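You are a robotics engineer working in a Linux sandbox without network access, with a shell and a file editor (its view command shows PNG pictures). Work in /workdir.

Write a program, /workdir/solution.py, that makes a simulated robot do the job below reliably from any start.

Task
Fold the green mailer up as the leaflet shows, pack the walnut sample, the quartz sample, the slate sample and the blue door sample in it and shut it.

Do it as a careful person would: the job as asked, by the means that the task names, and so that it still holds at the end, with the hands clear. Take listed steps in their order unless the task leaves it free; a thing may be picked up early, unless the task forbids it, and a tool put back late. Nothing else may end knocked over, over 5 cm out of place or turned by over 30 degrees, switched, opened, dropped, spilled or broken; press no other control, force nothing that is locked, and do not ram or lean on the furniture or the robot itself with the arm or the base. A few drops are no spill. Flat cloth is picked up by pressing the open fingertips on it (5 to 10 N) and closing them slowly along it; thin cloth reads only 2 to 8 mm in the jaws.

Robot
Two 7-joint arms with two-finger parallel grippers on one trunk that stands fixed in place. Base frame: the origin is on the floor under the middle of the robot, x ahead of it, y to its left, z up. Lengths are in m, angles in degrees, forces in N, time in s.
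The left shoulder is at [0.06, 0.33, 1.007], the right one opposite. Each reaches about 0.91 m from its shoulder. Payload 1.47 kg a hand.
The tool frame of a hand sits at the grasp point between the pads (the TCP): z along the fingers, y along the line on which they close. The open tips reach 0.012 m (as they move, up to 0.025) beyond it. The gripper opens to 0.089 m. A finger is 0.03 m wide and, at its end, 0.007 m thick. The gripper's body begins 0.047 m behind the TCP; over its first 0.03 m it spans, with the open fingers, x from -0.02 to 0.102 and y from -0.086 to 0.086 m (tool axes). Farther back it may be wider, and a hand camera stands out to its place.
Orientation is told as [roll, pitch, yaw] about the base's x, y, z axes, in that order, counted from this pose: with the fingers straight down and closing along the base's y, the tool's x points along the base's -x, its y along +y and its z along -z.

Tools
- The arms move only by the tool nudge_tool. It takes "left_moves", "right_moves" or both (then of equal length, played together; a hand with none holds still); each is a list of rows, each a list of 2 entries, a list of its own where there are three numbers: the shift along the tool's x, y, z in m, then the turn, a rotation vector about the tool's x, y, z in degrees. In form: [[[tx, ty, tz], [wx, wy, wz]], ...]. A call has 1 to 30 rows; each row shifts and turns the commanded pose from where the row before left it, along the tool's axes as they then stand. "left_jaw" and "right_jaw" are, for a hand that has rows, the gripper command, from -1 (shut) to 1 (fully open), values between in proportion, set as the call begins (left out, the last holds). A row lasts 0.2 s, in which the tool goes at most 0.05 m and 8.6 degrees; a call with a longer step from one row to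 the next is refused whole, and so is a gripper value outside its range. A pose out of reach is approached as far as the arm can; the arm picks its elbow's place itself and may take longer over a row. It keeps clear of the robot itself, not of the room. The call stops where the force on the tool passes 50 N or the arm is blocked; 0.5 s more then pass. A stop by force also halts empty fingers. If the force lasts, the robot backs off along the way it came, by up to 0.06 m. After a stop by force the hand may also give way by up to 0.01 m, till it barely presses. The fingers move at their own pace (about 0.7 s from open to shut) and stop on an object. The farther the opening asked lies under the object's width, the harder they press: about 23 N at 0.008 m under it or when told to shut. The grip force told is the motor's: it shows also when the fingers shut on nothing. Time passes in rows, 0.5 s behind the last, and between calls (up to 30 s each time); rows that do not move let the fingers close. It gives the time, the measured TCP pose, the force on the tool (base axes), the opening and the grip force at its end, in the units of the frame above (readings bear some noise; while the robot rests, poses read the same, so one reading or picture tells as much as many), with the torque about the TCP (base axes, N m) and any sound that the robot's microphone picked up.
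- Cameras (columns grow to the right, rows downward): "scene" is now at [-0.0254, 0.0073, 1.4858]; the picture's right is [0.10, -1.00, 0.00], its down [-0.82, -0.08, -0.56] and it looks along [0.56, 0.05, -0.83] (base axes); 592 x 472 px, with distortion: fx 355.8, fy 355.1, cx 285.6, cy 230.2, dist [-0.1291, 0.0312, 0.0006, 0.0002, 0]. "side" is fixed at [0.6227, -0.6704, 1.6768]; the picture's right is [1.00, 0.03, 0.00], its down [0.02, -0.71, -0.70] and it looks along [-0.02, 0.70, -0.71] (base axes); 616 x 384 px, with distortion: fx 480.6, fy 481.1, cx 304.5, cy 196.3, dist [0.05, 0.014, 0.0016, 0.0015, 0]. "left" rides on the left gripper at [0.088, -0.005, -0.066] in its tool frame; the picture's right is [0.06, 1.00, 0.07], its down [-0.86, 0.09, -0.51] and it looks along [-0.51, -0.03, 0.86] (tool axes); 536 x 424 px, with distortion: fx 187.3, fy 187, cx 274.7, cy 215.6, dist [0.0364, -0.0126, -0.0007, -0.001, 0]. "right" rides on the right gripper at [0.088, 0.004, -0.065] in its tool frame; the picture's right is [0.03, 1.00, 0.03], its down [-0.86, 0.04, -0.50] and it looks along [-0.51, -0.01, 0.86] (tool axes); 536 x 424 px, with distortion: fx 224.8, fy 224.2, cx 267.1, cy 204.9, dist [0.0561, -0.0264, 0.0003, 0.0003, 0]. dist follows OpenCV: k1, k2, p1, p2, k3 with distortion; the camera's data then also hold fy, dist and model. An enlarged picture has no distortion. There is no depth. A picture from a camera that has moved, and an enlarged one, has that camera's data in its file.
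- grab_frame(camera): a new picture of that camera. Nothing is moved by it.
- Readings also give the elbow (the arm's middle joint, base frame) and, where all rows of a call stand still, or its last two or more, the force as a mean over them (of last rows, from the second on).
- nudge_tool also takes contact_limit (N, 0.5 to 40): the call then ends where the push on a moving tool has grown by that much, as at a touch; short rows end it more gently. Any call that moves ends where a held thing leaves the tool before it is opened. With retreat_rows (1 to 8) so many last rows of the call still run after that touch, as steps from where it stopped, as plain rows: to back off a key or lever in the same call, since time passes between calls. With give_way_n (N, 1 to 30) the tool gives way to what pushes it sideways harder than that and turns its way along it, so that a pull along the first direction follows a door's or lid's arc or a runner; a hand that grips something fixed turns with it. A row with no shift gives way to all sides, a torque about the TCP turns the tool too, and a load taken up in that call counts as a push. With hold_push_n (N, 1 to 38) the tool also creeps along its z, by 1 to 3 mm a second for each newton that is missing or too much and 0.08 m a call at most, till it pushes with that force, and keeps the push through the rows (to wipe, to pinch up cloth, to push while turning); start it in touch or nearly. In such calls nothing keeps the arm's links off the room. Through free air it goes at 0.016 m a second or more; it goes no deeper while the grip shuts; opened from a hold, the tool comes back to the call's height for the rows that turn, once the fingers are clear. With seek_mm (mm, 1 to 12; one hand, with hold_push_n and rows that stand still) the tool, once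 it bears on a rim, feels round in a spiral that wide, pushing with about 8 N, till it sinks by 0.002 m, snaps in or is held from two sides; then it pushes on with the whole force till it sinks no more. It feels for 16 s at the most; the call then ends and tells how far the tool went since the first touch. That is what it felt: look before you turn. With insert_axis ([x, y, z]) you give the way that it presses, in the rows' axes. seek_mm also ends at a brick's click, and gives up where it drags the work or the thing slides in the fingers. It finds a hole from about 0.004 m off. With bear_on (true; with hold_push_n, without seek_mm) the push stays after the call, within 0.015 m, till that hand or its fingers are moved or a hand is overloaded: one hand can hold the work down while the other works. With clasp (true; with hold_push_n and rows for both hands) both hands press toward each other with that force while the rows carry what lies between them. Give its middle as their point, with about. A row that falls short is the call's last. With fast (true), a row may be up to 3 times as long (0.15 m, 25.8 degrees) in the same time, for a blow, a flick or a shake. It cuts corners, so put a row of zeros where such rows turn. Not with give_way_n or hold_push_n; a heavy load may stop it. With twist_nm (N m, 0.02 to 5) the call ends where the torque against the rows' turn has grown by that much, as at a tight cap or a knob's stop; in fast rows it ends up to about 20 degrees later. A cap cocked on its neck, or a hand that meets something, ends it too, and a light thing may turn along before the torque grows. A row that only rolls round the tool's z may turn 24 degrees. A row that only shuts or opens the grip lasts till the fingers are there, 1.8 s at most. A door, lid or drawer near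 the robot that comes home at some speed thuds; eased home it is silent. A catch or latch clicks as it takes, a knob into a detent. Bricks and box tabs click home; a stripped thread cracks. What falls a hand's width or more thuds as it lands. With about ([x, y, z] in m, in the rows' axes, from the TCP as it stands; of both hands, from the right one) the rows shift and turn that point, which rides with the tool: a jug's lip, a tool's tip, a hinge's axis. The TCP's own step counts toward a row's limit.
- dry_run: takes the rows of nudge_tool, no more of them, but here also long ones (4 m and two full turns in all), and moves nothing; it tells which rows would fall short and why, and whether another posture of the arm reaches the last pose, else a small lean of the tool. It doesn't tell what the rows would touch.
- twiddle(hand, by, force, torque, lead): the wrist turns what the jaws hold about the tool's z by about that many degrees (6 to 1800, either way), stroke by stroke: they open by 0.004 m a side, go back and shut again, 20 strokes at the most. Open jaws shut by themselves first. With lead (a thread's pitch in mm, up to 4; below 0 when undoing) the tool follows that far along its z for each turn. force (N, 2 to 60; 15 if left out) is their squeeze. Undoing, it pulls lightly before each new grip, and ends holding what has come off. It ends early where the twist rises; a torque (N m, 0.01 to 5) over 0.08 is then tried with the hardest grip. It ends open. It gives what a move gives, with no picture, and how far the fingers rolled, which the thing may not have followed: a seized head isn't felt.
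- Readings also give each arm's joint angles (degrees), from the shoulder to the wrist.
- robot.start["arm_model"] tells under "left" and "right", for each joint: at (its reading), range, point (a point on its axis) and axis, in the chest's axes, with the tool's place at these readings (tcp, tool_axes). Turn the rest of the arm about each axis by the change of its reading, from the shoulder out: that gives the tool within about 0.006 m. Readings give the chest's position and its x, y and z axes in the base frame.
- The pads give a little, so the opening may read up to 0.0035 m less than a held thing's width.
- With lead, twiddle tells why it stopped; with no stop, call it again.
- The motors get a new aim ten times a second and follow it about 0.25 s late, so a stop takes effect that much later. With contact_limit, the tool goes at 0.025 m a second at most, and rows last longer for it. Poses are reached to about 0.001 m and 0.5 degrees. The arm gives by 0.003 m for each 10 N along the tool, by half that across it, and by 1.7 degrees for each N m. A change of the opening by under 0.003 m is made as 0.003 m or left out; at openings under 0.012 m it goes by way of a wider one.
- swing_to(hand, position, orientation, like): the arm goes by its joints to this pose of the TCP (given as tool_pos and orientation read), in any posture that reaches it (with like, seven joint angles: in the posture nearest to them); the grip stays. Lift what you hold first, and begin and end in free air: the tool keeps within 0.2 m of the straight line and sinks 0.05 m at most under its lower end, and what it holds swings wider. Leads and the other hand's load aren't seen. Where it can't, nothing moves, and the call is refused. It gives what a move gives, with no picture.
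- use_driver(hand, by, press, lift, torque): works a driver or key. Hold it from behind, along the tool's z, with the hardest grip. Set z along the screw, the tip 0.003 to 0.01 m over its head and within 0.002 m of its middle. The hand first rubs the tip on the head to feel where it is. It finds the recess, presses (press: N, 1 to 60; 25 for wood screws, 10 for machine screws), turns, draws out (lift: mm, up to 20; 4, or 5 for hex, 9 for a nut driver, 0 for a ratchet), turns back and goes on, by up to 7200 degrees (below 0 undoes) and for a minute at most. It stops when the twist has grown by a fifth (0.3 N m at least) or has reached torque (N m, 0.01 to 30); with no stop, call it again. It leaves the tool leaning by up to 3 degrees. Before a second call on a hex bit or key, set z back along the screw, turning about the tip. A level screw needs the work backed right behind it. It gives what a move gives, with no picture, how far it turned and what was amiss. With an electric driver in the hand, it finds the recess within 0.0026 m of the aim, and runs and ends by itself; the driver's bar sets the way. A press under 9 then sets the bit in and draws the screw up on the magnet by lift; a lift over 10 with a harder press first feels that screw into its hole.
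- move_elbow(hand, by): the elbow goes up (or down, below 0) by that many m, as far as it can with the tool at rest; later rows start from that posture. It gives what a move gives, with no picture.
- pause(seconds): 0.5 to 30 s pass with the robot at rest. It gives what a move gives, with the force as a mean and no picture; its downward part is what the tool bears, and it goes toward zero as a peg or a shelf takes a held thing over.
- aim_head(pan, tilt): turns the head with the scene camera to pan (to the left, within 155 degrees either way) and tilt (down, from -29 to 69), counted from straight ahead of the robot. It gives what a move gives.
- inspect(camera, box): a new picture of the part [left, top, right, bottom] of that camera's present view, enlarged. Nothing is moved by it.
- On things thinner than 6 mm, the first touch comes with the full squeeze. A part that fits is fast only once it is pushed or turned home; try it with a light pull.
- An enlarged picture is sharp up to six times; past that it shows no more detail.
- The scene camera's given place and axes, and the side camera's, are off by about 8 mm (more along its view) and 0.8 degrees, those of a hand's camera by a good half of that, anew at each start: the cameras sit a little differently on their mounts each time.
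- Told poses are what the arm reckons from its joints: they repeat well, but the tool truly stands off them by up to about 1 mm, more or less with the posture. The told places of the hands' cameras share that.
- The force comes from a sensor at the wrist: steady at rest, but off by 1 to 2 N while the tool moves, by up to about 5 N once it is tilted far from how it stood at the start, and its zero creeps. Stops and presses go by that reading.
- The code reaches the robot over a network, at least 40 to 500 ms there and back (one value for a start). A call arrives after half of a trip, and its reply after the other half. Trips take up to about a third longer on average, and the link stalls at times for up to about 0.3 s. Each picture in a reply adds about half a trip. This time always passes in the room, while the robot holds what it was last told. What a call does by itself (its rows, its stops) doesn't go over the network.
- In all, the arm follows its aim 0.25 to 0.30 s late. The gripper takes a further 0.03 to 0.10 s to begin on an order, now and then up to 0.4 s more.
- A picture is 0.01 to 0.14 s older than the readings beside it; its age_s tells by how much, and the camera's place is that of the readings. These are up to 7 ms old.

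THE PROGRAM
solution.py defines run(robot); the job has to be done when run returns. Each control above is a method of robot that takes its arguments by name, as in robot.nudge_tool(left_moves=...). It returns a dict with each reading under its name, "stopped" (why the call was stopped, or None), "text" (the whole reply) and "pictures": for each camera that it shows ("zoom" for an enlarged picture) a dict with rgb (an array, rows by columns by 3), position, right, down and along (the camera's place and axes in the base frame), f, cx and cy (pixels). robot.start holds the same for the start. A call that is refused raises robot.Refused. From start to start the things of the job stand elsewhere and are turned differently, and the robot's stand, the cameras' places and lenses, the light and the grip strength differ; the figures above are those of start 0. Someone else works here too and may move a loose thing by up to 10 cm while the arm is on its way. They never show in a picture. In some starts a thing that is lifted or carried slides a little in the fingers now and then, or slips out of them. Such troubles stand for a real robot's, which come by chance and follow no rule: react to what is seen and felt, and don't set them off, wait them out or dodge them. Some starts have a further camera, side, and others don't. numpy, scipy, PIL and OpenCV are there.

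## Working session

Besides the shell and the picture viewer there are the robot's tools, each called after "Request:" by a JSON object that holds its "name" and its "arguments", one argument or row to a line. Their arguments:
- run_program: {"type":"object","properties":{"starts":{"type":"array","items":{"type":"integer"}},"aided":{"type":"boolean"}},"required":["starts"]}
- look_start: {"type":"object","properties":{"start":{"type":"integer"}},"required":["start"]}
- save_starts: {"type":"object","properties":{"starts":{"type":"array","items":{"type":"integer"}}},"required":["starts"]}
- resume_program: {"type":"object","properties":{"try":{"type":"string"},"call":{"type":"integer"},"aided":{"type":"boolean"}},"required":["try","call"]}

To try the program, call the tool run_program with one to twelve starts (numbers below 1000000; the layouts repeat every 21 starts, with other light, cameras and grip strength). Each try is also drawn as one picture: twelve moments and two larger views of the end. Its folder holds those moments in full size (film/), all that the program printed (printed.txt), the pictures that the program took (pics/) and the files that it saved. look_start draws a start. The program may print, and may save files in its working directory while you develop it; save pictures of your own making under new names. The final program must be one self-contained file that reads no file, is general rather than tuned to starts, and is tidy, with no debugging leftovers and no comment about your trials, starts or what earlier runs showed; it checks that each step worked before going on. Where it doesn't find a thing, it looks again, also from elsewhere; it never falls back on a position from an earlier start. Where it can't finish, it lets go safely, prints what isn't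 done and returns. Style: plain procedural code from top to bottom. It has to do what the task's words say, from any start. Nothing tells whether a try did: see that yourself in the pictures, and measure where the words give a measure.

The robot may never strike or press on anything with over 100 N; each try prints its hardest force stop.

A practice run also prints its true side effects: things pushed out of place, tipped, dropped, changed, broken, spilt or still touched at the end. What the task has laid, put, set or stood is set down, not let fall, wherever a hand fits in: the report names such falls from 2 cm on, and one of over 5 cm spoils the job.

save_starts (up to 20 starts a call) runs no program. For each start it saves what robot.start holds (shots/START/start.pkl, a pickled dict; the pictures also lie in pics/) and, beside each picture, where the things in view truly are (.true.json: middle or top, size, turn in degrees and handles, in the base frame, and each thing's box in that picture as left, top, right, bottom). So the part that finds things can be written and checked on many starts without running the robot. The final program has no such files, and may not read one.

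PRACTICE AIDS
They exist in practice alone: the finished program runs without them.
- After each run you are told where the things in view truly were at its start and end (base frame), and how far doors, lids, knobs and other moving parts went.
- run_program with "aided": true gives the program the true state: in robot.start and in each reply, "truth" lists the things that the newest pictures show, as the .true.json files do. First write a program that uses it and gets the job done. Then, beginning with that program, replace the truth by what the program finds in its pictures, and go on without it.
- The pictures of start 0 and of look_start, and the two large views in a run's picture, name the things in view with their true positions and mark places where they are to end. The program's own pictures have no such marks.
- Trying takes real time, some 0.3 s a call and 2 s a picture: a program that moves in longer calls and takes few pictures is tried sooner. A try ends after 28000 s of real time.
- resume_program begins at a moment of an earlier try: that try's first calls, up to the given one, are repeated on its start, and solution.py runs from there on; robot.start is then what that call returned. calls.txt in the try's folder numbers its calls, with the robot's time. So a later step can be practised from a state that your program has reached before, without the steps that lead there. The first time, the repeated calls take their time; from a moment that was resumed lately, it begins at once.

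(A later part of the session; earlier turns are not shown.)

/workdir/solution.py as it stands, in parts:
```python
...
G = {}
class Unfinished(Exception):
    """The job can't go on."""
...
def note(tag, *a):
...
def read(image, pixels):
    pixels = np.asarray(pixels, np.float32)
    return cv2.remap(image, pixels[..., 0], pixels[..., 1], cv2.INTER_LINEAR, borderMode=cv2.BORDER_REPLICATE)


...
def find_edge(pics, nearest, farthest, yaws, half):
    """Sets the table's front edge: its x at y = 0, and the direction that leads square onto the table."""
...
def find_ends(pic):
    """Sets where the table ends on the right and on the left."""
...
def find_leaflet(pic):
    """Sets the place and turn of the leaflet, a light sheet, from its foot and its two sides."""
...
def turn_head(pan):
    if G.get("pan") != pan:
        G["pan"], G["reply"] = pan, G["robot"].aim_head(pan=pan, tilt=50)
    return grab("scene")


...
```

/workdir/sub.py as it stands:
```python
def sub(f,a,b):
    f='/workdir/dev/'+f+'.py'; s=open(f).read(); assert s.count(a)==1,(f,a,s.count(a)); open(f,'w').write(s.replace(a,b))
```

```bash
cd /workdir && cat dev/fold.py; cat mk.sh sm summ.py
```

```text
# ---------------------------------------------------------------- holding the mailer

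def sided(hand, pitch, forward=0.0):
    """Camera toward the hand's own side; the body leans that way by pitch and toward the front by forward."""
    return tool(90 - 90 * SIDE[hand], pitch, -SIDE[hand] * forward)


def aside(hand):
    return at(SIDE[hand] * 290, -30, 150, sided(hand, 15))


def hold(hand, u, v, axes, push=22.0):
    """Presses the blank onto the table without pushing it sideways, and keeps pressing."""
    z = CARD + lowest(axes)
    go({hand: at(u, v, z + 7, axes)}, step=15, wait=2)
    zero = force(hand)
    if not move({hand: at(u, v, z - 6, axes)}, step=3, contact_limit=3):
        raise Hindered("the blank wasn't felt")
    go({hand: shifted(hand, [0, 0, -push / 3])}, wait=1)
    for _ in range(2):
        felt = force(hand) - zero
        go({hand: shifted(hand, np.clip([felt[0] / 1.6, felt[1] / 1.6, (felt[2] - push) / 1.7], -8, 8))}, wait=1)
    go({hand: G["aim"][hand]}, hold_push_n=push, bear_on=True, insert_axis=(-G["aim"][hand][1][2]).tolist())
    note("hold", hand); J(hand)


def let_go(hand):
    go({hand: shifted(hand, [0, 0, 35])}, step=12, wait=2)
    G["aim"][hand] = measured(hand)


def pinch_front(hand, u, pitch):
    """Comes in low from the front and takes the standing front wall between the pads."""
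    s, axes = SIDE[hand], sided(hand, pitch)
    v = -51.4 - 48 * cos(G["folds"]["front"])
    go({hand: [at(s * 170, -85, 110, axes), at(s * (u + 10), -85, 78, axes), at(s * u, v, 70, axes)]}, jaws={hand: 22}, wait=1)
    go({hand: at(s * u, v, 35, axes)}, step=5, contact_limit=8)
    go({hand: at(s * u, -51.4, 35, axes)}, jaws={hand: 0}, wait=3)
    note("pinch", hand)
    if not 1.5 < opening(hand) < 4.5:
        raise Hindered("the front wall isn't between the pads")


def leave_front(hand, u, pitch):
    s, axes = SIDE[hand], sided(hand, pitch)
    go({hand: at(s * u, -51.4, 35, axes)}, wait=1)
    go({hand: at(s * u, -51.4, 35, axes)}, jaws={hand: 22}, wait=2)
    move({hand: [at(s * u, -53, 70, axes), at(s * (u + 10), -85, 78, axes), at(s * 170, -85, 110, axes)]})
    go({h: aside(h) for h in HANDS})


def steady(hand, u, pitch, tilt=0.0, press=0.0):
    """The pose of a hand on the front wall that presses the box down, or tips it over its own side."""
    s = SIDE[hand]
    turn, pivot = rot([0, s, 0], tilt), np.array([s * 98.0, 0, 0])
    return at(*(turn @ (np.array([s * u, -51.4, 35 - press]) - pivot) + pivot), turn @ sided(hand, pitch))


# ---------------------------------------------------------------- folding the tray

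def sideways(hand, lean):
    """Camera up; the body leans far toward the hand's own side."""
    return tool(90 + 90 * SIDE[hand], -lean)


def behind_tuck(hand, angle, lean):
    return against("tuck", {"back": angle - 8, "lid": 9, "tuck": 3}, SIDE[hand] * 60, 232, sideways(hand, lean))


def near_hand():
    """The hand on the side where a blank that lies square to the table is easier to reach."""
    return "left" if G["square"] > 0 else "right"


def start_back():
    """Rocks the blank over the table's edge, so that a finger gets under its far end, and bends the back wall up."""
    if G["folds"].get("back", 0) < 20:
        bring_to_edge()
    hand = near_hand()
    s, holder = SIDE[hand], OTHER[hand]
    rocker, presser, lifter = tool(270), tool(270, 27), sideways(hand, 62)
    low, depth = lowest(lifter) + 4, 1 - 0.31 * table_place(at(-s * 30, -94, 0, DOWN)[0])[0]
    reach(holder, at(-s * 30, -109, 80, rocker))
    go({holder: at(-s * 30, -109, 10, rocker),
        hand: [at(s * 200, 150, 130, tool(90 + s * 30, -20)), at(s * 130, 210, 90, lifter), at(s * 120, 230, low + 15, lifter)]}, jaws=SHUT)
    go({holder: at(-s * 30, -108, CARD - depth, rocker), hand: at(s * 120, 230, low, lifter)}, step=4, wait=1)
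    note("seesaw", *HANDS); J("left"); J("right")
    go({hand: at(s * 62, 231, low, lifter)}, step=20)
    go({holder: [at(-s * 30, -109, z, rocker) for z in (-4, 0, 4, 10, 45)] + [at(s * 15, -15, z, presser) for z in (45, 35, 25, 19)]})
    # Rocking makes the blank slide a little toward the edge.
    G["origin"] = at(-s * 2, -10, 0, DOWN)[0]
    note("over", *HANDS)
    hold(holder, s * 17, -5, presser)
    go({hand: [behind_tuck(hand, a, 62) for a in range(16, 117, 10)]}, step=20, wait=12)
    note("B", *HANDS); J(hand)
    go({hand: [behind_tuck(hand, a, 62) for a in (95, 80, 65, 50)] + [at(s * 170, 175, 135, sideways(hand, 55))]}, step=25)
    let_go(holder)
    go({hand: [at(s * 290, 120, 150, tool(90)), aside(hand)], holder: at(-s * 40, -40, 150, rocker)})
    reach(holder, aside(holder))
    G["folds"]["back"] = 55
    locate("back", "lid")
    return G["folds"]["back"] > 45


def fold_front():
    """Lifts the overhanging front wall from below and folds it far over, so that it springs back to upright."""
    holder = near_hand()
    hand, s = OTHER[holder], -SIDE[holder]
    skew = rot(UP, -25 * s)
    presser, lifter = sided(holder, 25), sided(hand, 0, 20) @ skew

    def below(angle, depth, gap):
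        edge = np.array([s * 30, -51.4 - 57 * cos(angle), 57 * sin(angle)])
        return at(*(edge + lifter @ skew.T @ [0, s * (18 + gap), depth]), lifter)

    def outside(angle):
        axes = sided(hand, np.interp(angle, [90, 120], [0, 14]), np.interp(angle, [90, 130], [20, 10]))
        return against("front", {"front": angle}, s * 30, -95.4, axes @ rot(UP, np.interp(angle, [90, 130], [-25 * s, 0])))

    go({holder: [at(-s * 60, 0, 90, presser), at(s * 15, 16, 75, presser), at(s * 15, 16, 30, presser)],
        hand: [at(s * 170, -140, 90, lifter), at(s * 30, -140, 60, lifter), below(0, -15, 12)]}, jaws=SHUT)
    hold(holder, s * 15, 16, presser)
    go({hand: [below(0, 36, 12), below(0, 36, 2)]}, step=12)
    note("below", *HANDS); J(hand)
    go({hand: [below(*key, -2) for key in ((0, 36), (5, 30), (12, 25), (20, 21), (30, 18), (45, 15), (60, 14), (75, 14))]}, step=8)
    note("F75", *HANDS)
    go({hand: [outside(a) for a in (90, 105, 120, 135, 142, 150)]}, step=10)
    go({hand: shifted(hand, [0, 0, -4])}, step=3, wait=20)
    note("F150", *HANDS); J(hand)
    go({hand: [outside(a) for a in (135, 110, 90, 70)] + [at(s * 30, -95, 90, lifter)]}, step=15)
    let_go(holder)
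    go({holder: [at(-s * 10, 0, 90, presser), aside(holder)], hand: [at(s * 120, -95, 110, lifter), aside(hand)]})
    G["folds"]["front"] = 84
    locate("front", "back")
    return G["folds"]["front"] > 72


def work_spot():
    """Well onto the table, but while the lid still leans far back, near enough to reach behind it."""
    x, y, z = folding_spot()
    return np.array([x if G["folds"]["back"] > 70 else min(x, max(530, G["edge"] + 65)), y, z])


def at_spot():
    return np.linalg.norm(G["origin"] - work_spot()) < 25 and abs(wrap(G["yaw"] + 90)) < 8


def bring_to_spot():
    """Takes the mailer by its front wall and pushes it to where the work is done."""
    pinch_front("right", 30, 10)
    G["origin"], G["yaw"] = work_spot(), -90.0
    go({"right": steady("right", 30, 10)}, step=15)
    leave_front("right", 30, 10)
    locate()


def finish_back():
    """Folds the back wall far over, so that it springs back to upright."""
    presser, pusher = sided("right", 33), tool(0, -25, 8)
    first = min(G["folds"]["back"] - 10, 70)

    def upon(angle, u, v):
        return against("lid" if v > 125 else "back", {"back": angle}, u, v, pusher)

    entry = behind_tuck("left", first, 50)
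    beside = entry[0] + rot(UP, G["yaw"]) @ [-90, 0, 0], entry[1]
    go({"left": [at(-290, 120, 150, tool(90)), beside], "right": [at(170, -10, 100, presser), at(125, -12, 50, presser)]}, jaws=SHUT)
    hold("right", 125, -12, presser)
    go({"left": entry})
    go({"left": [behind_tuck("left", a, 50) for a in np.linspace(first, 146, 9)]}, step=20)
    note("B146", *HANDS); J("left")
    go({"left": [upon(140, -20, 170), upon(141, 20, 97), upon(150, 20, 97)]}, step=12)
    go({"left": shifted("left", [0, 0, -9])}, step=3, wait=26)
    note("B150", *HANDS); J("left")
    go({"left": [upon(140, 20, 97), upon(130, -20, 170)] + [behind_tuck("left", a, 50) for a in (125, 110, 95, 80, 70)]}, step=20)
    go({"left": shifted("left", rot(UP, G["yaw"]) @ [-130, 0, 0])})
    let_go("right")
    go({"left": [at(-290, 120, 150, tool(90)), aside("left")], "right": [at(170, -10, 100, presser), aside("right")]})
    G["folds"]["back"] = 85
    locate("front", "back", "lid")
    return G["folds"]["back"] > 77


def fold_ears(hand):
    """Sweeps the two ears of one side far in, low down, so that they spring back to square."""
    s, holder = SIDE[hand], OTHER[hand]
    ears = hand + " back ear", hand + " front ear"

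    def back(angle, gap=0):
        axes = sided(hand, np.interp(angle, [100, 149], [35, 27]), np.interp(angle, [0, 60, 110], [-3, 15, 22]))
        return against(ears[0], {"back": 89, ears[0]: angle}, s * 125, 55.4 + lowest(axes), axes, gap)

    def front(angle, gap=0):
        axes = sided(hand, 20, np.interp(angle, [30, 130], [12, -4]))
        return against(ears[1], {"front": 90, ears[1]: angle}, s * 125, -55.4 - lowest(axes), axes, gap)

    pinch_front(holder, 45, 25)
    go({holder: steady(holder, 45, 25, press=7), hand: at(s * 200, 0, 70, sided(hand, 25))}, jaws={hand: 0})
    for ear, touch, v in zip(ears, (back, front), (90, -90)):
        if not G["folds"].get(ear):
            entry = touch(-10, 10)
            go({hand: [(at(s * 180, v, 25, DOWN)[0], entry[1]), entry]}, step=25)
            go({hand: [touch(a) for a in (0, 15, 30, 45, 60, 75, 90, 105, 120, 135, 149)]}, step=10, wait=12)
            note(ear, *HANDS)
            go({hand: [touch(a) for a in (130, 110, 90, 70)] + [at(s * 180, v / 5, 25, sided(hand, 20))]}, step=18)
    go({hand: at(s * 200, 0, 95, sided(hand, 15))}, wait=1)
    pic = grab(hand)
    for ear, v in zip(ears, (85, -85)):
        unfolded = placed(ear, grid(np.array([s * 124, v, 0]), 0, (9, 9), 3).reshape(-1, 3), {"front": 90, "back": 82}, G["origin"], G["yaw"])
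        G["folds"][ear] = 0 if shows_green(pic, unfolded) else 80
    go({hand: aside(hand)})
    leave_front(holder, 45, 25)
    locate("front", "back", "lid")
    return all(G["folds"][ear] for ear in ears)


def behind_wing(hand, angle, gap=0.0, back=89.5):
    folds = {"back": back, "lid": np.interp(angle, [0, 20, 60, 90, 130], [0, 6, 4, 0, -9]), hand + " wing": angle}
    return against(hand + " wing", folds, SIDE[hand] * 123, 165, sided(hand, 70), gap)


def roll_side(hand):
    """Raises a side flap, presses its top flat, rolls its inner wall over the ears and presses its tab into the slot."""
    s, holder = SIDE[hand], OTHER[hand]
    creases = hand + " outer", hand + " top", hand + " inner"
    beside = grid(at(s * 110, 0, 0, DOWN)[0], G["yaw"], (4, 40), 4).reshape(-1, 3)

    def edge(side, u, z, pitch=0):
        """The pose that puts the fingertip's outer (1) or inner (-1) edge there."""
        axes = sided(hand, pitch)
        return at(*(np.array([s * u, -20, z]) - side * 15 * axes[:, 0]), axes)

    def under(outer, bend, pitch):
        turn, shift = panel_pose(creases[2], dict(zip(creases, (outer, bend, bend))))
        u, _, z = turn @ [s * 203, 0, 0] + shift
        return edge(-1, s * u, z, pitch)

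    pinch_front(holder, 45, 25)
    pressing = steady(holder, 45, 25, press=9)
    if G["folds"].get(holder + " outer", 0) < 80:
        # While the back wall leans out, its ear stands too high for the side wall to close over it.
        beyond = at(s * 200, 110, 125, sided(hand, 70))
        go({holder: pressing, hand: [aside(hand), beyond, behind_wing(hand, 0, 8, 72)]}, jaws={hand: 0})
        go({hand: behind_wing(hand, 0, 0, 97)}, step=12, wait=3)
        go({hand: [behind_wing(hand, 0, 0, back) for back in (92, 89, 87, 85, 83)] + [behind_wing(hand, 0, 8, 78), beyond, aside(hand)]})
        note("straight")
    if G["folds"].get(creases[0], 0) < 20:
        go({hand: [edge(1, 270, 60, 42), edge(1, 261, 4, 42)], holder: [steady(holder, 45, 25), steady(holder, 45, 25, tilt=9)]},
           step=20, turn=4, jaws={hand: 0}, wait=1)
        note("tilt", *HANDS)
        go({hand: edge(1, 218, 4, 42)}, step=15)
        go({holder: [steady(holder, 45, 25), pressing]}, turn=3, wait=1)
        lift = (10, 5, 42), (20, 7, 42), (35, 8, 40), (50, 8, 35), (65, 8, 25), (80, 8, 15), (90, 10, 10), (90, 20, 10)
        go({hand: [under(*key) for key in lift] + [edge(1, 96, 80, 10), edge(1, 95, 70, 3)]}, step=10)
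    else:
        go({hand: [edge(1, 270, 60, 40), edge(1, 225, 4, 40)], holder: pressing}, step=20, jaws={hand: 0})
        lift = (170, 23), (135, 27), (112, 42), (102, 48), (102, 60), (98, 68), (85, 74), (80, 75)
        go({hand: [edge(-1, *key, 40) for key in lift] + [edge(1, 99, 58, 20), edge(1, 96, 59, 3)]}, step=6, turn=4)
    note("lift", hand)
    if G["folds"].get(creases[1]):
        go({hand: edge(1, 84, 50)}, step=2)
    else:
        go({hand: [edge(1, 95, 60, -11), edge(1, 95, 44, -11)]}, step=3, turn=3, wait=12)
        note("top", hand)
        if local(measured(hand)[0])[2] < 50:
            raise Hindered("the side wall wasn't felt")
        G["folds"][creases[1]] = 50
        go({hand: [edge(1, 90, 45, -6), edge(1, 84, 46)]}, step=1, wait=3)
    note("in", hand)
    go({hand: [edge(1, *key) for key in ((70, 38), (67, 21), (72, 8))]}, step=5, contact_limit=25)
    note("roll", hand)
    G["click"] = False
    for depth in (12, 16, 20, 24):
        if not G["click"]:
            braced = pressing[0] + rot(UP, G["yaw"]) @ [-s * depth, 0, 0], pressing[1]
            go({hand: [edge(1, *key, -3) for key in ((80, 11), (90, 15), (91 + depth, 15))], holder: [pressing, pressing, braced]}, step=3, wait=2)
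            note("push", hand)
            go({hand: edge(1, 93 + depth, 3, -3)}, step=2, wait=4)
            note("drag", hand)
            go({hand: edge(1, 86, 6, -3), holder: pressing}, step=2)
    lookout = edge(1, 68, 76)
    go({hand: [edge(1, 72, 18), lookout]}, wait=3)
    note("up", hand)
    seated = not shows_green(grab(hand), beside)
    if seated:
        go({hand: [edge(1, 112, z) for z in (72, 67, 63, 59, 55, 51, 47, 43)]}, wait=8)
        note("press", hand)
        height = local(measured(hand)[0])[2]
        go({hand: [edge(1, 112, z) for z in (50, 57, 64, 74)] + [lookout]}, wait=3)
        seated = height < (63 if G["click"] else 61) and not shows_green(grab(hand), beside)
    go({hand: [at(s * 97, -18, 100, sided(hand, 0)), aside(hand)]})
    leave_front(holder, 45, 25)
    G["folds"].update(zip(creases, (89.5, 94, 85.4) if seated else (40, 50, 66)))
    if seated:
        G["folds"].update({hand + " front ear": 89.5, hand + " back ear": 89.5}, front=89, back=89)
    locate()
    return seated


# ---------------------------------------------------------------- packing

def look_inside(hand):
    """The samples seen in the tray, each as its place in the mailer's frame and points on its top."""
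    reach(hand, at(-SIDE[hand] * 10, -25, 245, sided(hand, 0)))
    go({hand: G["aim"][hand]}, jaws={hand: 89}, wait=1)
    pic = zoom(hand, grid(G["origin"], G["yaw"], (100, 50), 50).reshape(-1, 3), 30)
    blocks, packed = [], []
    for size, z, trust in ((SAMPLE, CARD, 1), (SAMPLE, CARD + SAMPLE[2], 0.96), (ON_EDGE, CARD, 0.7)):
        blocks += [(trust * score, place, yaw, size) for score, place, yaw in find_blocks(pic, G["origin"] + z * UP, 85, 1, 4, size, in_tray)]
    for score, place, yaw, size in sorted(blocks, key=lambda block: -block[0]):
        if score > CLEAR and all(np.linalg.norm((local(place) - other)[:2]) > 30 for other, _ in packed):
            packed.append((local(place), grid(local(place) + size[2] * UP, yaw - G["yaw"], (size[0] / 2, size[1] / 2), 2).reshape(-1, 3)))
    keep("inside", [pic]); log("inside", [(round(b[0], 2), fmt(local(b[1])), b[3][2]) for b in sorted(blocks, key=lambda b: -b[0])[:6]], len(packed))
    upper = [place for place, _ in packed if place[2] > 10]
    return packed + [(place, top) for place, top in G["packed"] if place[2] < 10 and any(np.linalg.norm((place - other)[:2]) <= 30 for other in upper)]


def in_tray(_, points):
    u, v, _ = ((points - G["origin"]) @ rot(UP, G["yaw"])).T
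    return (abs(u) < 84) & (abs(v) < 44)


def free_slot(packed):
    """Where the next sample goes: on the floor if there is room for it and the fingers, else on another sample."""
    tops = np.vstack([top for _, top in packed] + [np.zeros((0, 3))])
    for v in (26, -20, -23):
        for u in (35, -35, 37, -37):
            along, across, _ = abs(tops - [u, v, 0]).T
            if not ((along < 37) & (across < 22)).any():
                return np.array([u, v, CARD])
    piles = [(tops[(abs(tops - place)[:, :2] < [30, 19]).all(1), 2].max(), np.hypot(*place[:2]), *place[:2]) for place, _ in packed]
    z, _, u, v = min(piles)
    return np.array([np.clip(u, -42, 42), np.clip(v, -20, 24), z])


def fetch(sample, others, slot, attempt):
    """Carries a sample low over the table to the tray's side and over its wall to a slot. Gives the hand, if it was taken."""
    hand = "left" if sample[0][1] > folding_spot()[1] else "right"
    s, width, pitch = SIDE[hand], SAMPLE[0], 18 * (slot[1] > -15)
    choices = [grip for grip in grips(sample, [hand], [width], [pitch], obstacles(others)) if grip[0] < 150]
    if not choices or attempt % 3 == 2:
        put_aside(sample, others, attempt // 3)
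        return None
    taken = pick(sample, hand, choices[0][2], pitch, width)
    if not taken:
        rest(hand)
        return None
    side = at(s * 325, 0, 0, DOWN)[0]
    way = route(hand, *taken, side, pitch, width, obstacles(others))
    (bearing, first), (_, last) = wrist_turn(hand, way[-1]), wrist_turn(hand, (side, tool(G["yaw"] + 270)))
    headings = -s * (bearing + np.linspace(first, max(wrap(last + 90) - 90, -160), 4))
    if move({hand: way + [grip_pose(side + CARRY * UP, tool(heading, pitch), width) for heading in headings]}):
        move({hand: shifted(hand, [0, 0, 100])})
        rest(hand)
        return None
    locate()
    keys = (s * 250, -10, CARRY), (s * 175, -18, 30), (s * 165, -18, 72), (slot[0], -18, 72), (slot[0], slot[1] - 2, 68), (*slot[:2], slot[2] + 40), slot
    way = [grip_pose(at(*key, DOWN)[0], tool(G["yaw"] + 270, pitch), width) for key in keys]
    if not move({hand: way[:-1]}, wait=1):
        height = lower(hand, way[-1])
        note("down", hand)
        if height > 22 and opening(hand) > width - 5:
            lay_down(hand, headings[-1], side, pitch, width, way[-2::-1])
            return hand
        release(hand, width + 4)
    u, v, z = local(G["aim"][hand][0])
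    clear = min(v, -22) if abs(u) < 260 else v
    go({hand: [(at(*key, DOWN)[0], G["aim"][hand][1]) for key in ((u, v, max(z + 10, 75)), (u, clear, 110), (u, clear - 20, 260))]})
    return hand


def pull_inward(hand, place, top):
    """Draws a sample that lies where the tuck or a wing has to go away from the wall. False if there was no need."""
    shift = np.array([max(0, -78 - top[:, 0].min()) - max(0, top[:, 0].max() - 78), max(0, -40 - top[:, 1].min()), 0])
    if abs(shift).max() < 5:
        return False
    axes = tool(270, 18 * (place[1] > -15))
    spot = np.array([np.clip(place[0], -65, 65), np.clip(place[1], -30, 28), top[0, 2] + lowest(axes)])
    reach(hand, at(0, -40, 260, axes))
    go({hand: [at(spot[0], -22, 110, axes), at(*spot[:2], 75, axes), at(*spot + 15 * UP, axes)]}, jaws={hand: 0}, wait=1)
    if move({hand: at(*spot - 8 * UP, axes)}, step=4, contact_limit=3):
        go({hand: [shifted(hand, [0, 0, -3]), shifted(hand, rot(UP, G["yaw"]) @ (1.4 * shift) - 3 * UP)]}, step=5, wait=1)
    go({hand: [shifted(hand, [0, 0, 50]), at(spot[0], -22, 110, axes), at(0, -40, 260, axes)]})
    return True


def tidy_tray(hand):
    """Looks into the tray and draws the samples in it clear of the walls."""
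    for _ in range(4):
        rest(hand)
        locate()
        G["packed"] = look_inside(hand)
        if not any(pull_inward(hand, *block) for block in G["packed"]):
            break
    rest(hand)


def pack():
    """Fetches samples until four are in the tray."""
    misses = 0
    rest(*HANDS)
    if G.setdefault("packed", []):
        tidy_tray("right")
    for _ in range(12):
        samples = find_samples(4 - len(G["packed"])) if len(G["packed"]) < 4 else find_samples(1, (0, 25, -25), SURE)
        if not samples or not at_spot():
            break
        first = np.argmin([np.linalg.norm(place - G["origin"]) for place, _ in samples])
        hand = fetch(samples.pop(first), samples, free_slot(G["packed"]), misses)
        misses = 0 if hand else misses + 1
        if hand:
            tidy_tray(hand)
    return len(G["packed"]) >= 4 and not samples


# ---------------------------------------------------------------- shutting

def crease_tuck():
    """Takes the tuck by its side edge and turns it far over."""
    def pinch(angle, out=0.0):
        turn, shift = panel_pose("tuck", {**G["folds"], "tuck": angle})
        axes = rot([1, 0, 0], angle) @ sided("left", 70)
        return at(*(turn @ [-66, 236, CARD / 2] + shift - out * axes[:, 2]), axes)

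    first = G["folds"].get("tuck", 0)
    pinch_front("right", 30, 10)
    go({"right": steady("right", 30, 10, press=7), "left": [at(-260, 0, 200, sided("left", 40)), pinch(first, 110), pinch(first)]}, jaws={"left": 44})
    go({"left": pinch(first)}, jaws={"left": 0})
    note("tuck", "left")
    if opening("left") < 1.5:
        raise Hindered("the tuck isn't between the pads")
    go({"left": [pinch(a) for a in np.linspace(first, 120, 21)]}, wait=12)
    note("T120", *HANDS); J("left")
    go({"left": [pinch(a) for a in range(114, 65, -8)]})
    go({"left": pinch(66)}, jaws={"left": 30})
    move({"left": pinch(66, 110)})
    go({"left": [pinch(66, 120), pinch(33, 120), pinch(0, 120)]})
    leave_front("right", 30, 10)
    G["folds"]["tuck"] = 66
    locate("lid", "tuck")
    return G["folds"]["tuck"] > 50


def crease_wing(hand):
    """Sweeps a wing far in, so that it springs back to square."""
    s, holder, wing = SIDE[hand], OTHER[hand], hand + " wing"
    pinch_front(holder, 30, 10)
    go({holder: steady(holder, 30, 10, press=7),
        hand: [at(s * 230, 0, 150, sided(hand, 60)), at(s * 190, 90, 120, sided(hand, 70)), behind_wing(hand, 0, 25)]}, jaws={hand: 0})
    go({hand: [behind_wing(hand, a) for a in range(0, 151, 15)] + [behind_wing(hand, 150, 0, 86)]}, step=10, wait=35)
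    note(wing, *HANDS)
    go({hand: [behind_wing(hand, a) for a in (130, 110, 90, 70)] + [at(s * 190, 10, 120, sided(hand, 70)), aside(hand)]}, step=20)
    leave_front(holder, 30, 10)
    G["folds"][wing] = 86
    locate("lid", "tuck", wing)
    return G["folds"][wing] > 77


def shut_lid():
    """Sets the half-open hand astride the lid's corner, steers the tuck inside the front wall and presses the lid home."""
    hand, gap = "right" if G["origin"][1] < 0 else "left", 45

    def outside(name, v, lid, tuck):
        turn, shift = panel_pose(name, {"back": 90, "lid": lid, "tuck": tuck})
        return turn @ [0, v, 0] + shift

    def tips(point, side, lean):
        axes = sided(hand, 0, lean)
        return at(*(point + side * gap / 2 * np.array([0, cos(lean), sin(lean)]) + shortening(gap) * axes[:, 2]), axes)

    def astride(lid, tuck, rise=0.0):
        near = outside("tuck", 241.2, lid, tuck)
        far = min((outside("lid", v, lid, tuck) for v in np.arange(130, 195, 0.25)), key=lambda p: abs(np.linalg.norm(p - near) - gap))
        return tips(near + rise * UP, 1, max(np.degrees(np.arctan2(far[2] - near[2], far[1] - near[1])), -10, -0.4 * lid))

    folding = (0, 70), (3, 90), (10, 100), (18, 105), (26, 108), (33, 111), (40, 114), (47, 116), (54, 116), (59, 115), (64, 111)
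    closing = (70, 14), (77, 9), (84, 3), (90, -2), (93, -2)
    axes, first = sided(hand, 0), max(G["folds"]["lid"], 0)
    go({hand: at(SIDE[hand] * 200, 20, 230, axes)}, jaws={hand: gap})
    if first < 75:
        go({hand: [astride(first, 55, 30), astride(first, 55)]})
        for pose in [astride(max(lid, min(first, 54)), tuck) for lid, tuck in folding] + [tips(outside("lid", 164, lid, 0), -1, lean) for lid, lean in closing]:
            if move({hand: pose}, step=8):
                go({hand: pose}, step=4)
            note("lid", hand)
            if np.linalg.norm(force(hand)) > 20:
                raise Hindered("the lid is caught")
        move({hand: shifted(hand, [0, 0, 30])}, step=8)
    go({hand: at(0, -38, 95, axes)}, jaws={hand: 0}, wait=3)
    move({hand: at(0, -38, 55, axes)}, step=4, contact_limit=8)
    note("home", hand)
    pause(3)
    height = local(measured(hand)[0])[2]
    go({hand: at(0, -38, 80, axes)}, step=5)
    go({hand: [at(0, -38, 120, axes), at(SIDE[hand] * 210, 0, 100, sided(hand, 30))]}, jaws={hand: 89}, wait=10)
    note("check", hand)
    G["folds"].update(lid=89, tuck=90)
    locate()
    pic = zoom(hand, mailer_points(), 30)
    scan_crease(pic, "lid")
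    note("locate", pic, 1.0, ["lid"])
    return height < 61 and G["folds"]["lid"] > 82
#!/bin/bash
cd /workdir; f="dev/core.py dev/dbg.py"; for x in "$@"; do f="$f dev/$x.py"; done; cat $f > solution.py; python3 -m py_compile solution.py
#!/usr/bin/env python3
# sm RUN [RUN..]: short summary of runs
import sys,glob,re
for r in sys.argv[1:]:
  for d in sorted(glob.glob(f'/workdir/runs/{r}*')):
    L=open(d+'/log.txt').read().replace('; the commanded pose is now the measured one','').split('\n'); print('#####',d.split('/')[-1]); o=[]
    for l in L:
        if l.startswith('=='): w=l.split(); o.append(''.join(x[0] for x in w[1:-3] if x!='the')+w[-3][:4]+'@'+w[-2])
        elif 'heard: click' in l and len(l)<40: o.append('click')
        elif ' park ' in l: o.append('park')
        elif l.startswith('untangle'): o.append('untangle')
        elif l.startswith(('   [','HIND','DONE','<run','  File')) and 'in work' not in l and 'in run' not in l or 'Error' in l or ' later ' in l or 'Refused' in l: o.append('\n   '+l.strip()[:190]+'\n')
    print(' '.join(o).replace('\n \n','\n').strip())
import json,glob,pickle
for s in range(40):
    T={}
    for f in glob.glob(f'shots/{s}/pics/*.true.json'):
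        for t in json.load(open(f))['things']: T[t['name']]=t
    d=pickle.load(open(f'shots/{s}/start.pkl','rb'))
    m=T['green mailer']
    print(s,m['centre'],m['size'],m['yaw'],list(d['pictures']), d['left_tool_pos'],d['right_tool_pos'],d['head pan, tilt'])
    print('    ',[(n.split()[0],t['centre'][:2],t['yaw']) for n,t in T.items() if 'mailer' not in n], {tuple(t['size']) for n,t in T.items() if 'mailer' not in n})
    if s==0: print(list(T))
```

```bash
cd /workdir && grep -h " table edge" runs/05[6-9]*/log.txt runs/06*/log.txt | cut -c1-120 | head -40; python3 -c "import pyflakes; print(pyflakes.__version__)"; python3 -c "import pylint"
```

```text
#21 table edge 442 -2.5 ends -628,672 leaf 0.23 502,-74 -10
#21 table edge 386 7.5 ends -540,760 leaf 0.23 514,242 6
#21 table edge 371 13.0 ends -532,768 leaf 0.22 502,148 21
#21 table edge 373 -11.5 ends -692,608 leaf 0.24 454,-18 -24
#21 table edge 439 -13.5 ends -856,444 leaf 0.24 472,-236 -20
#21 table edge 366 8.0 ends -632,668 leaf 0.22 514,102 10
#21 table edge 420 1.5 ends -552,748 leaf 0.22 490,56 20
#21 table edge 406 -11.5 ends -724,576 leaf 0.24 532,-62 0
#21 table edge 402 9.0 ends -504,796 leaf 0.25 538,206 25
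#21 table edge 402 9.5 ends -636,664 leaf 0.23 448,122 18
#21 table edge 377 12.5 ends -652,648 leaf 0.24 538,-26 20
#21 table edge 375 12.5 ends -540,760 leaf 0.23 538,230 6
#21 table edge 425 -13.0 ends -836,464 leaf 0.19 502,-174 -23
#21 table edge 450 8.0 ends -540,760 leaf 0.23 490,206 20
#21 table edge 433 13.0 ends -500,800 leaf 0.23 520,72 -5
#21 table edge 364 2.0 ends -592,708 leaf 0.23 508,118 12
#21 table edge 420 1.5 ends -552,748 leaf 0.22 490,56 20
#21 table edge 444 -3.0 ends -628,672 leaf 0.24 502,-68 -11
#21 table edge 468 -12.5 ends -788,512 leaf 0.25 484,-174 -30
#21 table edge 366 8.0 ends -632,668 leaf 0.25 514,108 8
#21 table edge 446 -7.5 ends -708,592 leaf 0.25 526,80 -22
#21 table edge 346 -6.5 ends -720,580 leaf 0.23 496,-76 -16
#21 table edge 363 10.0 ends -624,676 leaf 0.23 514,50 -8
#21 table edge 439 14.0 ends -568,732 leaf 0.23 532,58 26
#21 table edge 373 13.0 ends -528,772 leaf 0.20 508,152 21
## context 6Traceback (most recent call last):
  File "<string>", line 1, in <module>
    import pyflakes; print(pyflakes.__version__)
    ^^^^^^^^^^^^^^^
ModuleNotFoundError: No module named 'pyflakes'
Traceback (most recent call last):
  File "<string>", line 1, in <module>
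    import pylint
ModuleNotFoundError: No module named 'pylint'
```

```bash
cd /workdir && grep -h " table edge" runs/0*/log.txt | awk '{print $9}' | sort | uniq -c; cp -r dev dev_061 && python3 - <<'E'
from sub import sub
sub('prep','''    pic = turn_head(0)
    find_edge([pic], 240, 560, np.arange(-24, 24.1, 0.5), 420)
    find_ends(pic)
    note("table", pic, find_leaflet(pic))
''','''    for pan in (0, 15, -15):
        pic = turn_head(pan)
        find_edge([pic], 240, 560, np.arange(-24, 24.1, 0.5), 420)
        find_ends(pic)
        if find_leaflet(pic) > 0.12:
            note("table", pic, find_leaflet(pic))
            return
    raise Unfinished("the table and the leaflet can't be made out")
''')
sub('see','''    score, G["yaw"], G["origin"] = max(found, key=lambda f: f[0])
    return score
''','''    _, G["yaw"], G["origin"] = max(found, key=lambda f: f[0])
''')
sub('see','''"""Sets the place and turn of the leaflet, a light sheet, from its foot and its two sides."""''','''"""Sets the place and turn of the leaflet, a light sheet, from its foot and its two sides. Gives how clearly they show."""''')
E
cat > fin <<'E'
#!/usr/bin/env python3
# fin: builds the final solution.py
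import re,os,ast
os.chdir('/workdir')
src=open('dev/head.py').read()+''.join(open(f'dev/{n}.py').read() for n in 'core model see prep fold main'.split())
src='\n'.join(l for l in src.split('\n') if not re.match(r'\s*(note|log|keep|J)\(',l))
src=re.sub(r'\n{4,}','\n\n\n',src)
open('solution.py','w').write(src)
tree=ast.parse(src)
import builtins,symtable
top=symtable.symtable(src,'s','exec'); defined={s.get_name() for s in top.get_symbols() if s.is_assigned() or s.is_imported()}
used=set()
def walk(t):
    for s in t.get_symbols():
        if s.is_referenced() and (s.is_global() or t is top): used.add(s.get_name())
    for c in t.get_children(): walk(c)
walk(top)
print('undefined',used-defined-set(dir(builtins)),'unused',defined-used)
for f in ast.walk(tree):
    if isinstance(f,ast.FunctionDef):
        st={n.id for n in ast.walk(f) if isinstance(n,ast.Name) and isinstance(n.ctx,ast.Store)}|{a.arg for a in f.args.args}
        ld={n.id for n in ast.walk(f) if isinstance(n,ast.Name) and isinstance(n.ctx,ast.Load)}
        if st-ld-{'_'}: print('unused local',f.name,st-ld-{'_'})
print(len(src.split('\n')),'lines; longest',max(map(len,src.split('\n'))))
E
chmod +x fin
cat > dev/head.py <<'E'
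"""Folds the green mailer, packs the four samples in it and shuts it.

Lengths are in mm, angles in degrees. A pose is the point of the shut fingertips and the tool's axes.
The mailer's frame has its origin on the table under the middle of its floor: u to the right, v toward the lid, z up.
The card springs back, so each crease is folded well beyond square and held there.
"""
E
./fin; grep -n "#" solution.py; grep -n "print\|open(" solution.py
```

```text
      1 0.18
      1 0.19
      1 0.20
      1 0.21
     11 0.22
     15 0.23
     11 0.24
      8 0.25
undefined set() unused {'run'}
1544 lines; longest 160
148:# Panel: parent, a point of its crease, the way it folds, and its outline on the flat blank.
212:# Concave corners of the blank, for the left and the right fingertip, between which it can neither slip nor turn.
216:# ---------------------------------------------------------------- cameras
292:# ---------------------------------------------------------------- finding the mailer
429:# ---------------------------------------------------------------- finding the table, the leaflet and the samples
531:# ---------------------------------------------------------------- looking around
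707:# ---------------------------------------------------------------- handling the samples
884:# ---------------------------------------------------------------- bringing the blank to the table's edge
1001:# ---------------------------------------------------------------- holding the mailer
1057:# ---------------------------------------------------------------- folding the tray
1087:    # Rocking makes the blank slide a little toward the edge.
1230:        # While the back wall leans out, its ear stands too high for the side wall to close over it.
1279:# ---------------------------------------------------------------- packing
1393:# ---------------------------------------------------------------- shutting
1475:# ---------------------------------------------------------------- the job
1537:        print("The mailer is folded, packed and shut.")
1539:        print(f"Stopped: {trouble}. Not done: {', '.join(step[0] for step in to_do)}.")
1543:        print(f"The hands have let go, but aren't back at rest: {trouble}.")
```

```bash
cd /workdir && python3 - <<'E'
from sub import sub
sub('fold','np.clip(v, -20, 24), z])','np.clip(v, -10, 24), z])')
E
./fin
```

```text
undefined set() unused {'run'}
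1544 lines; longest 160
```

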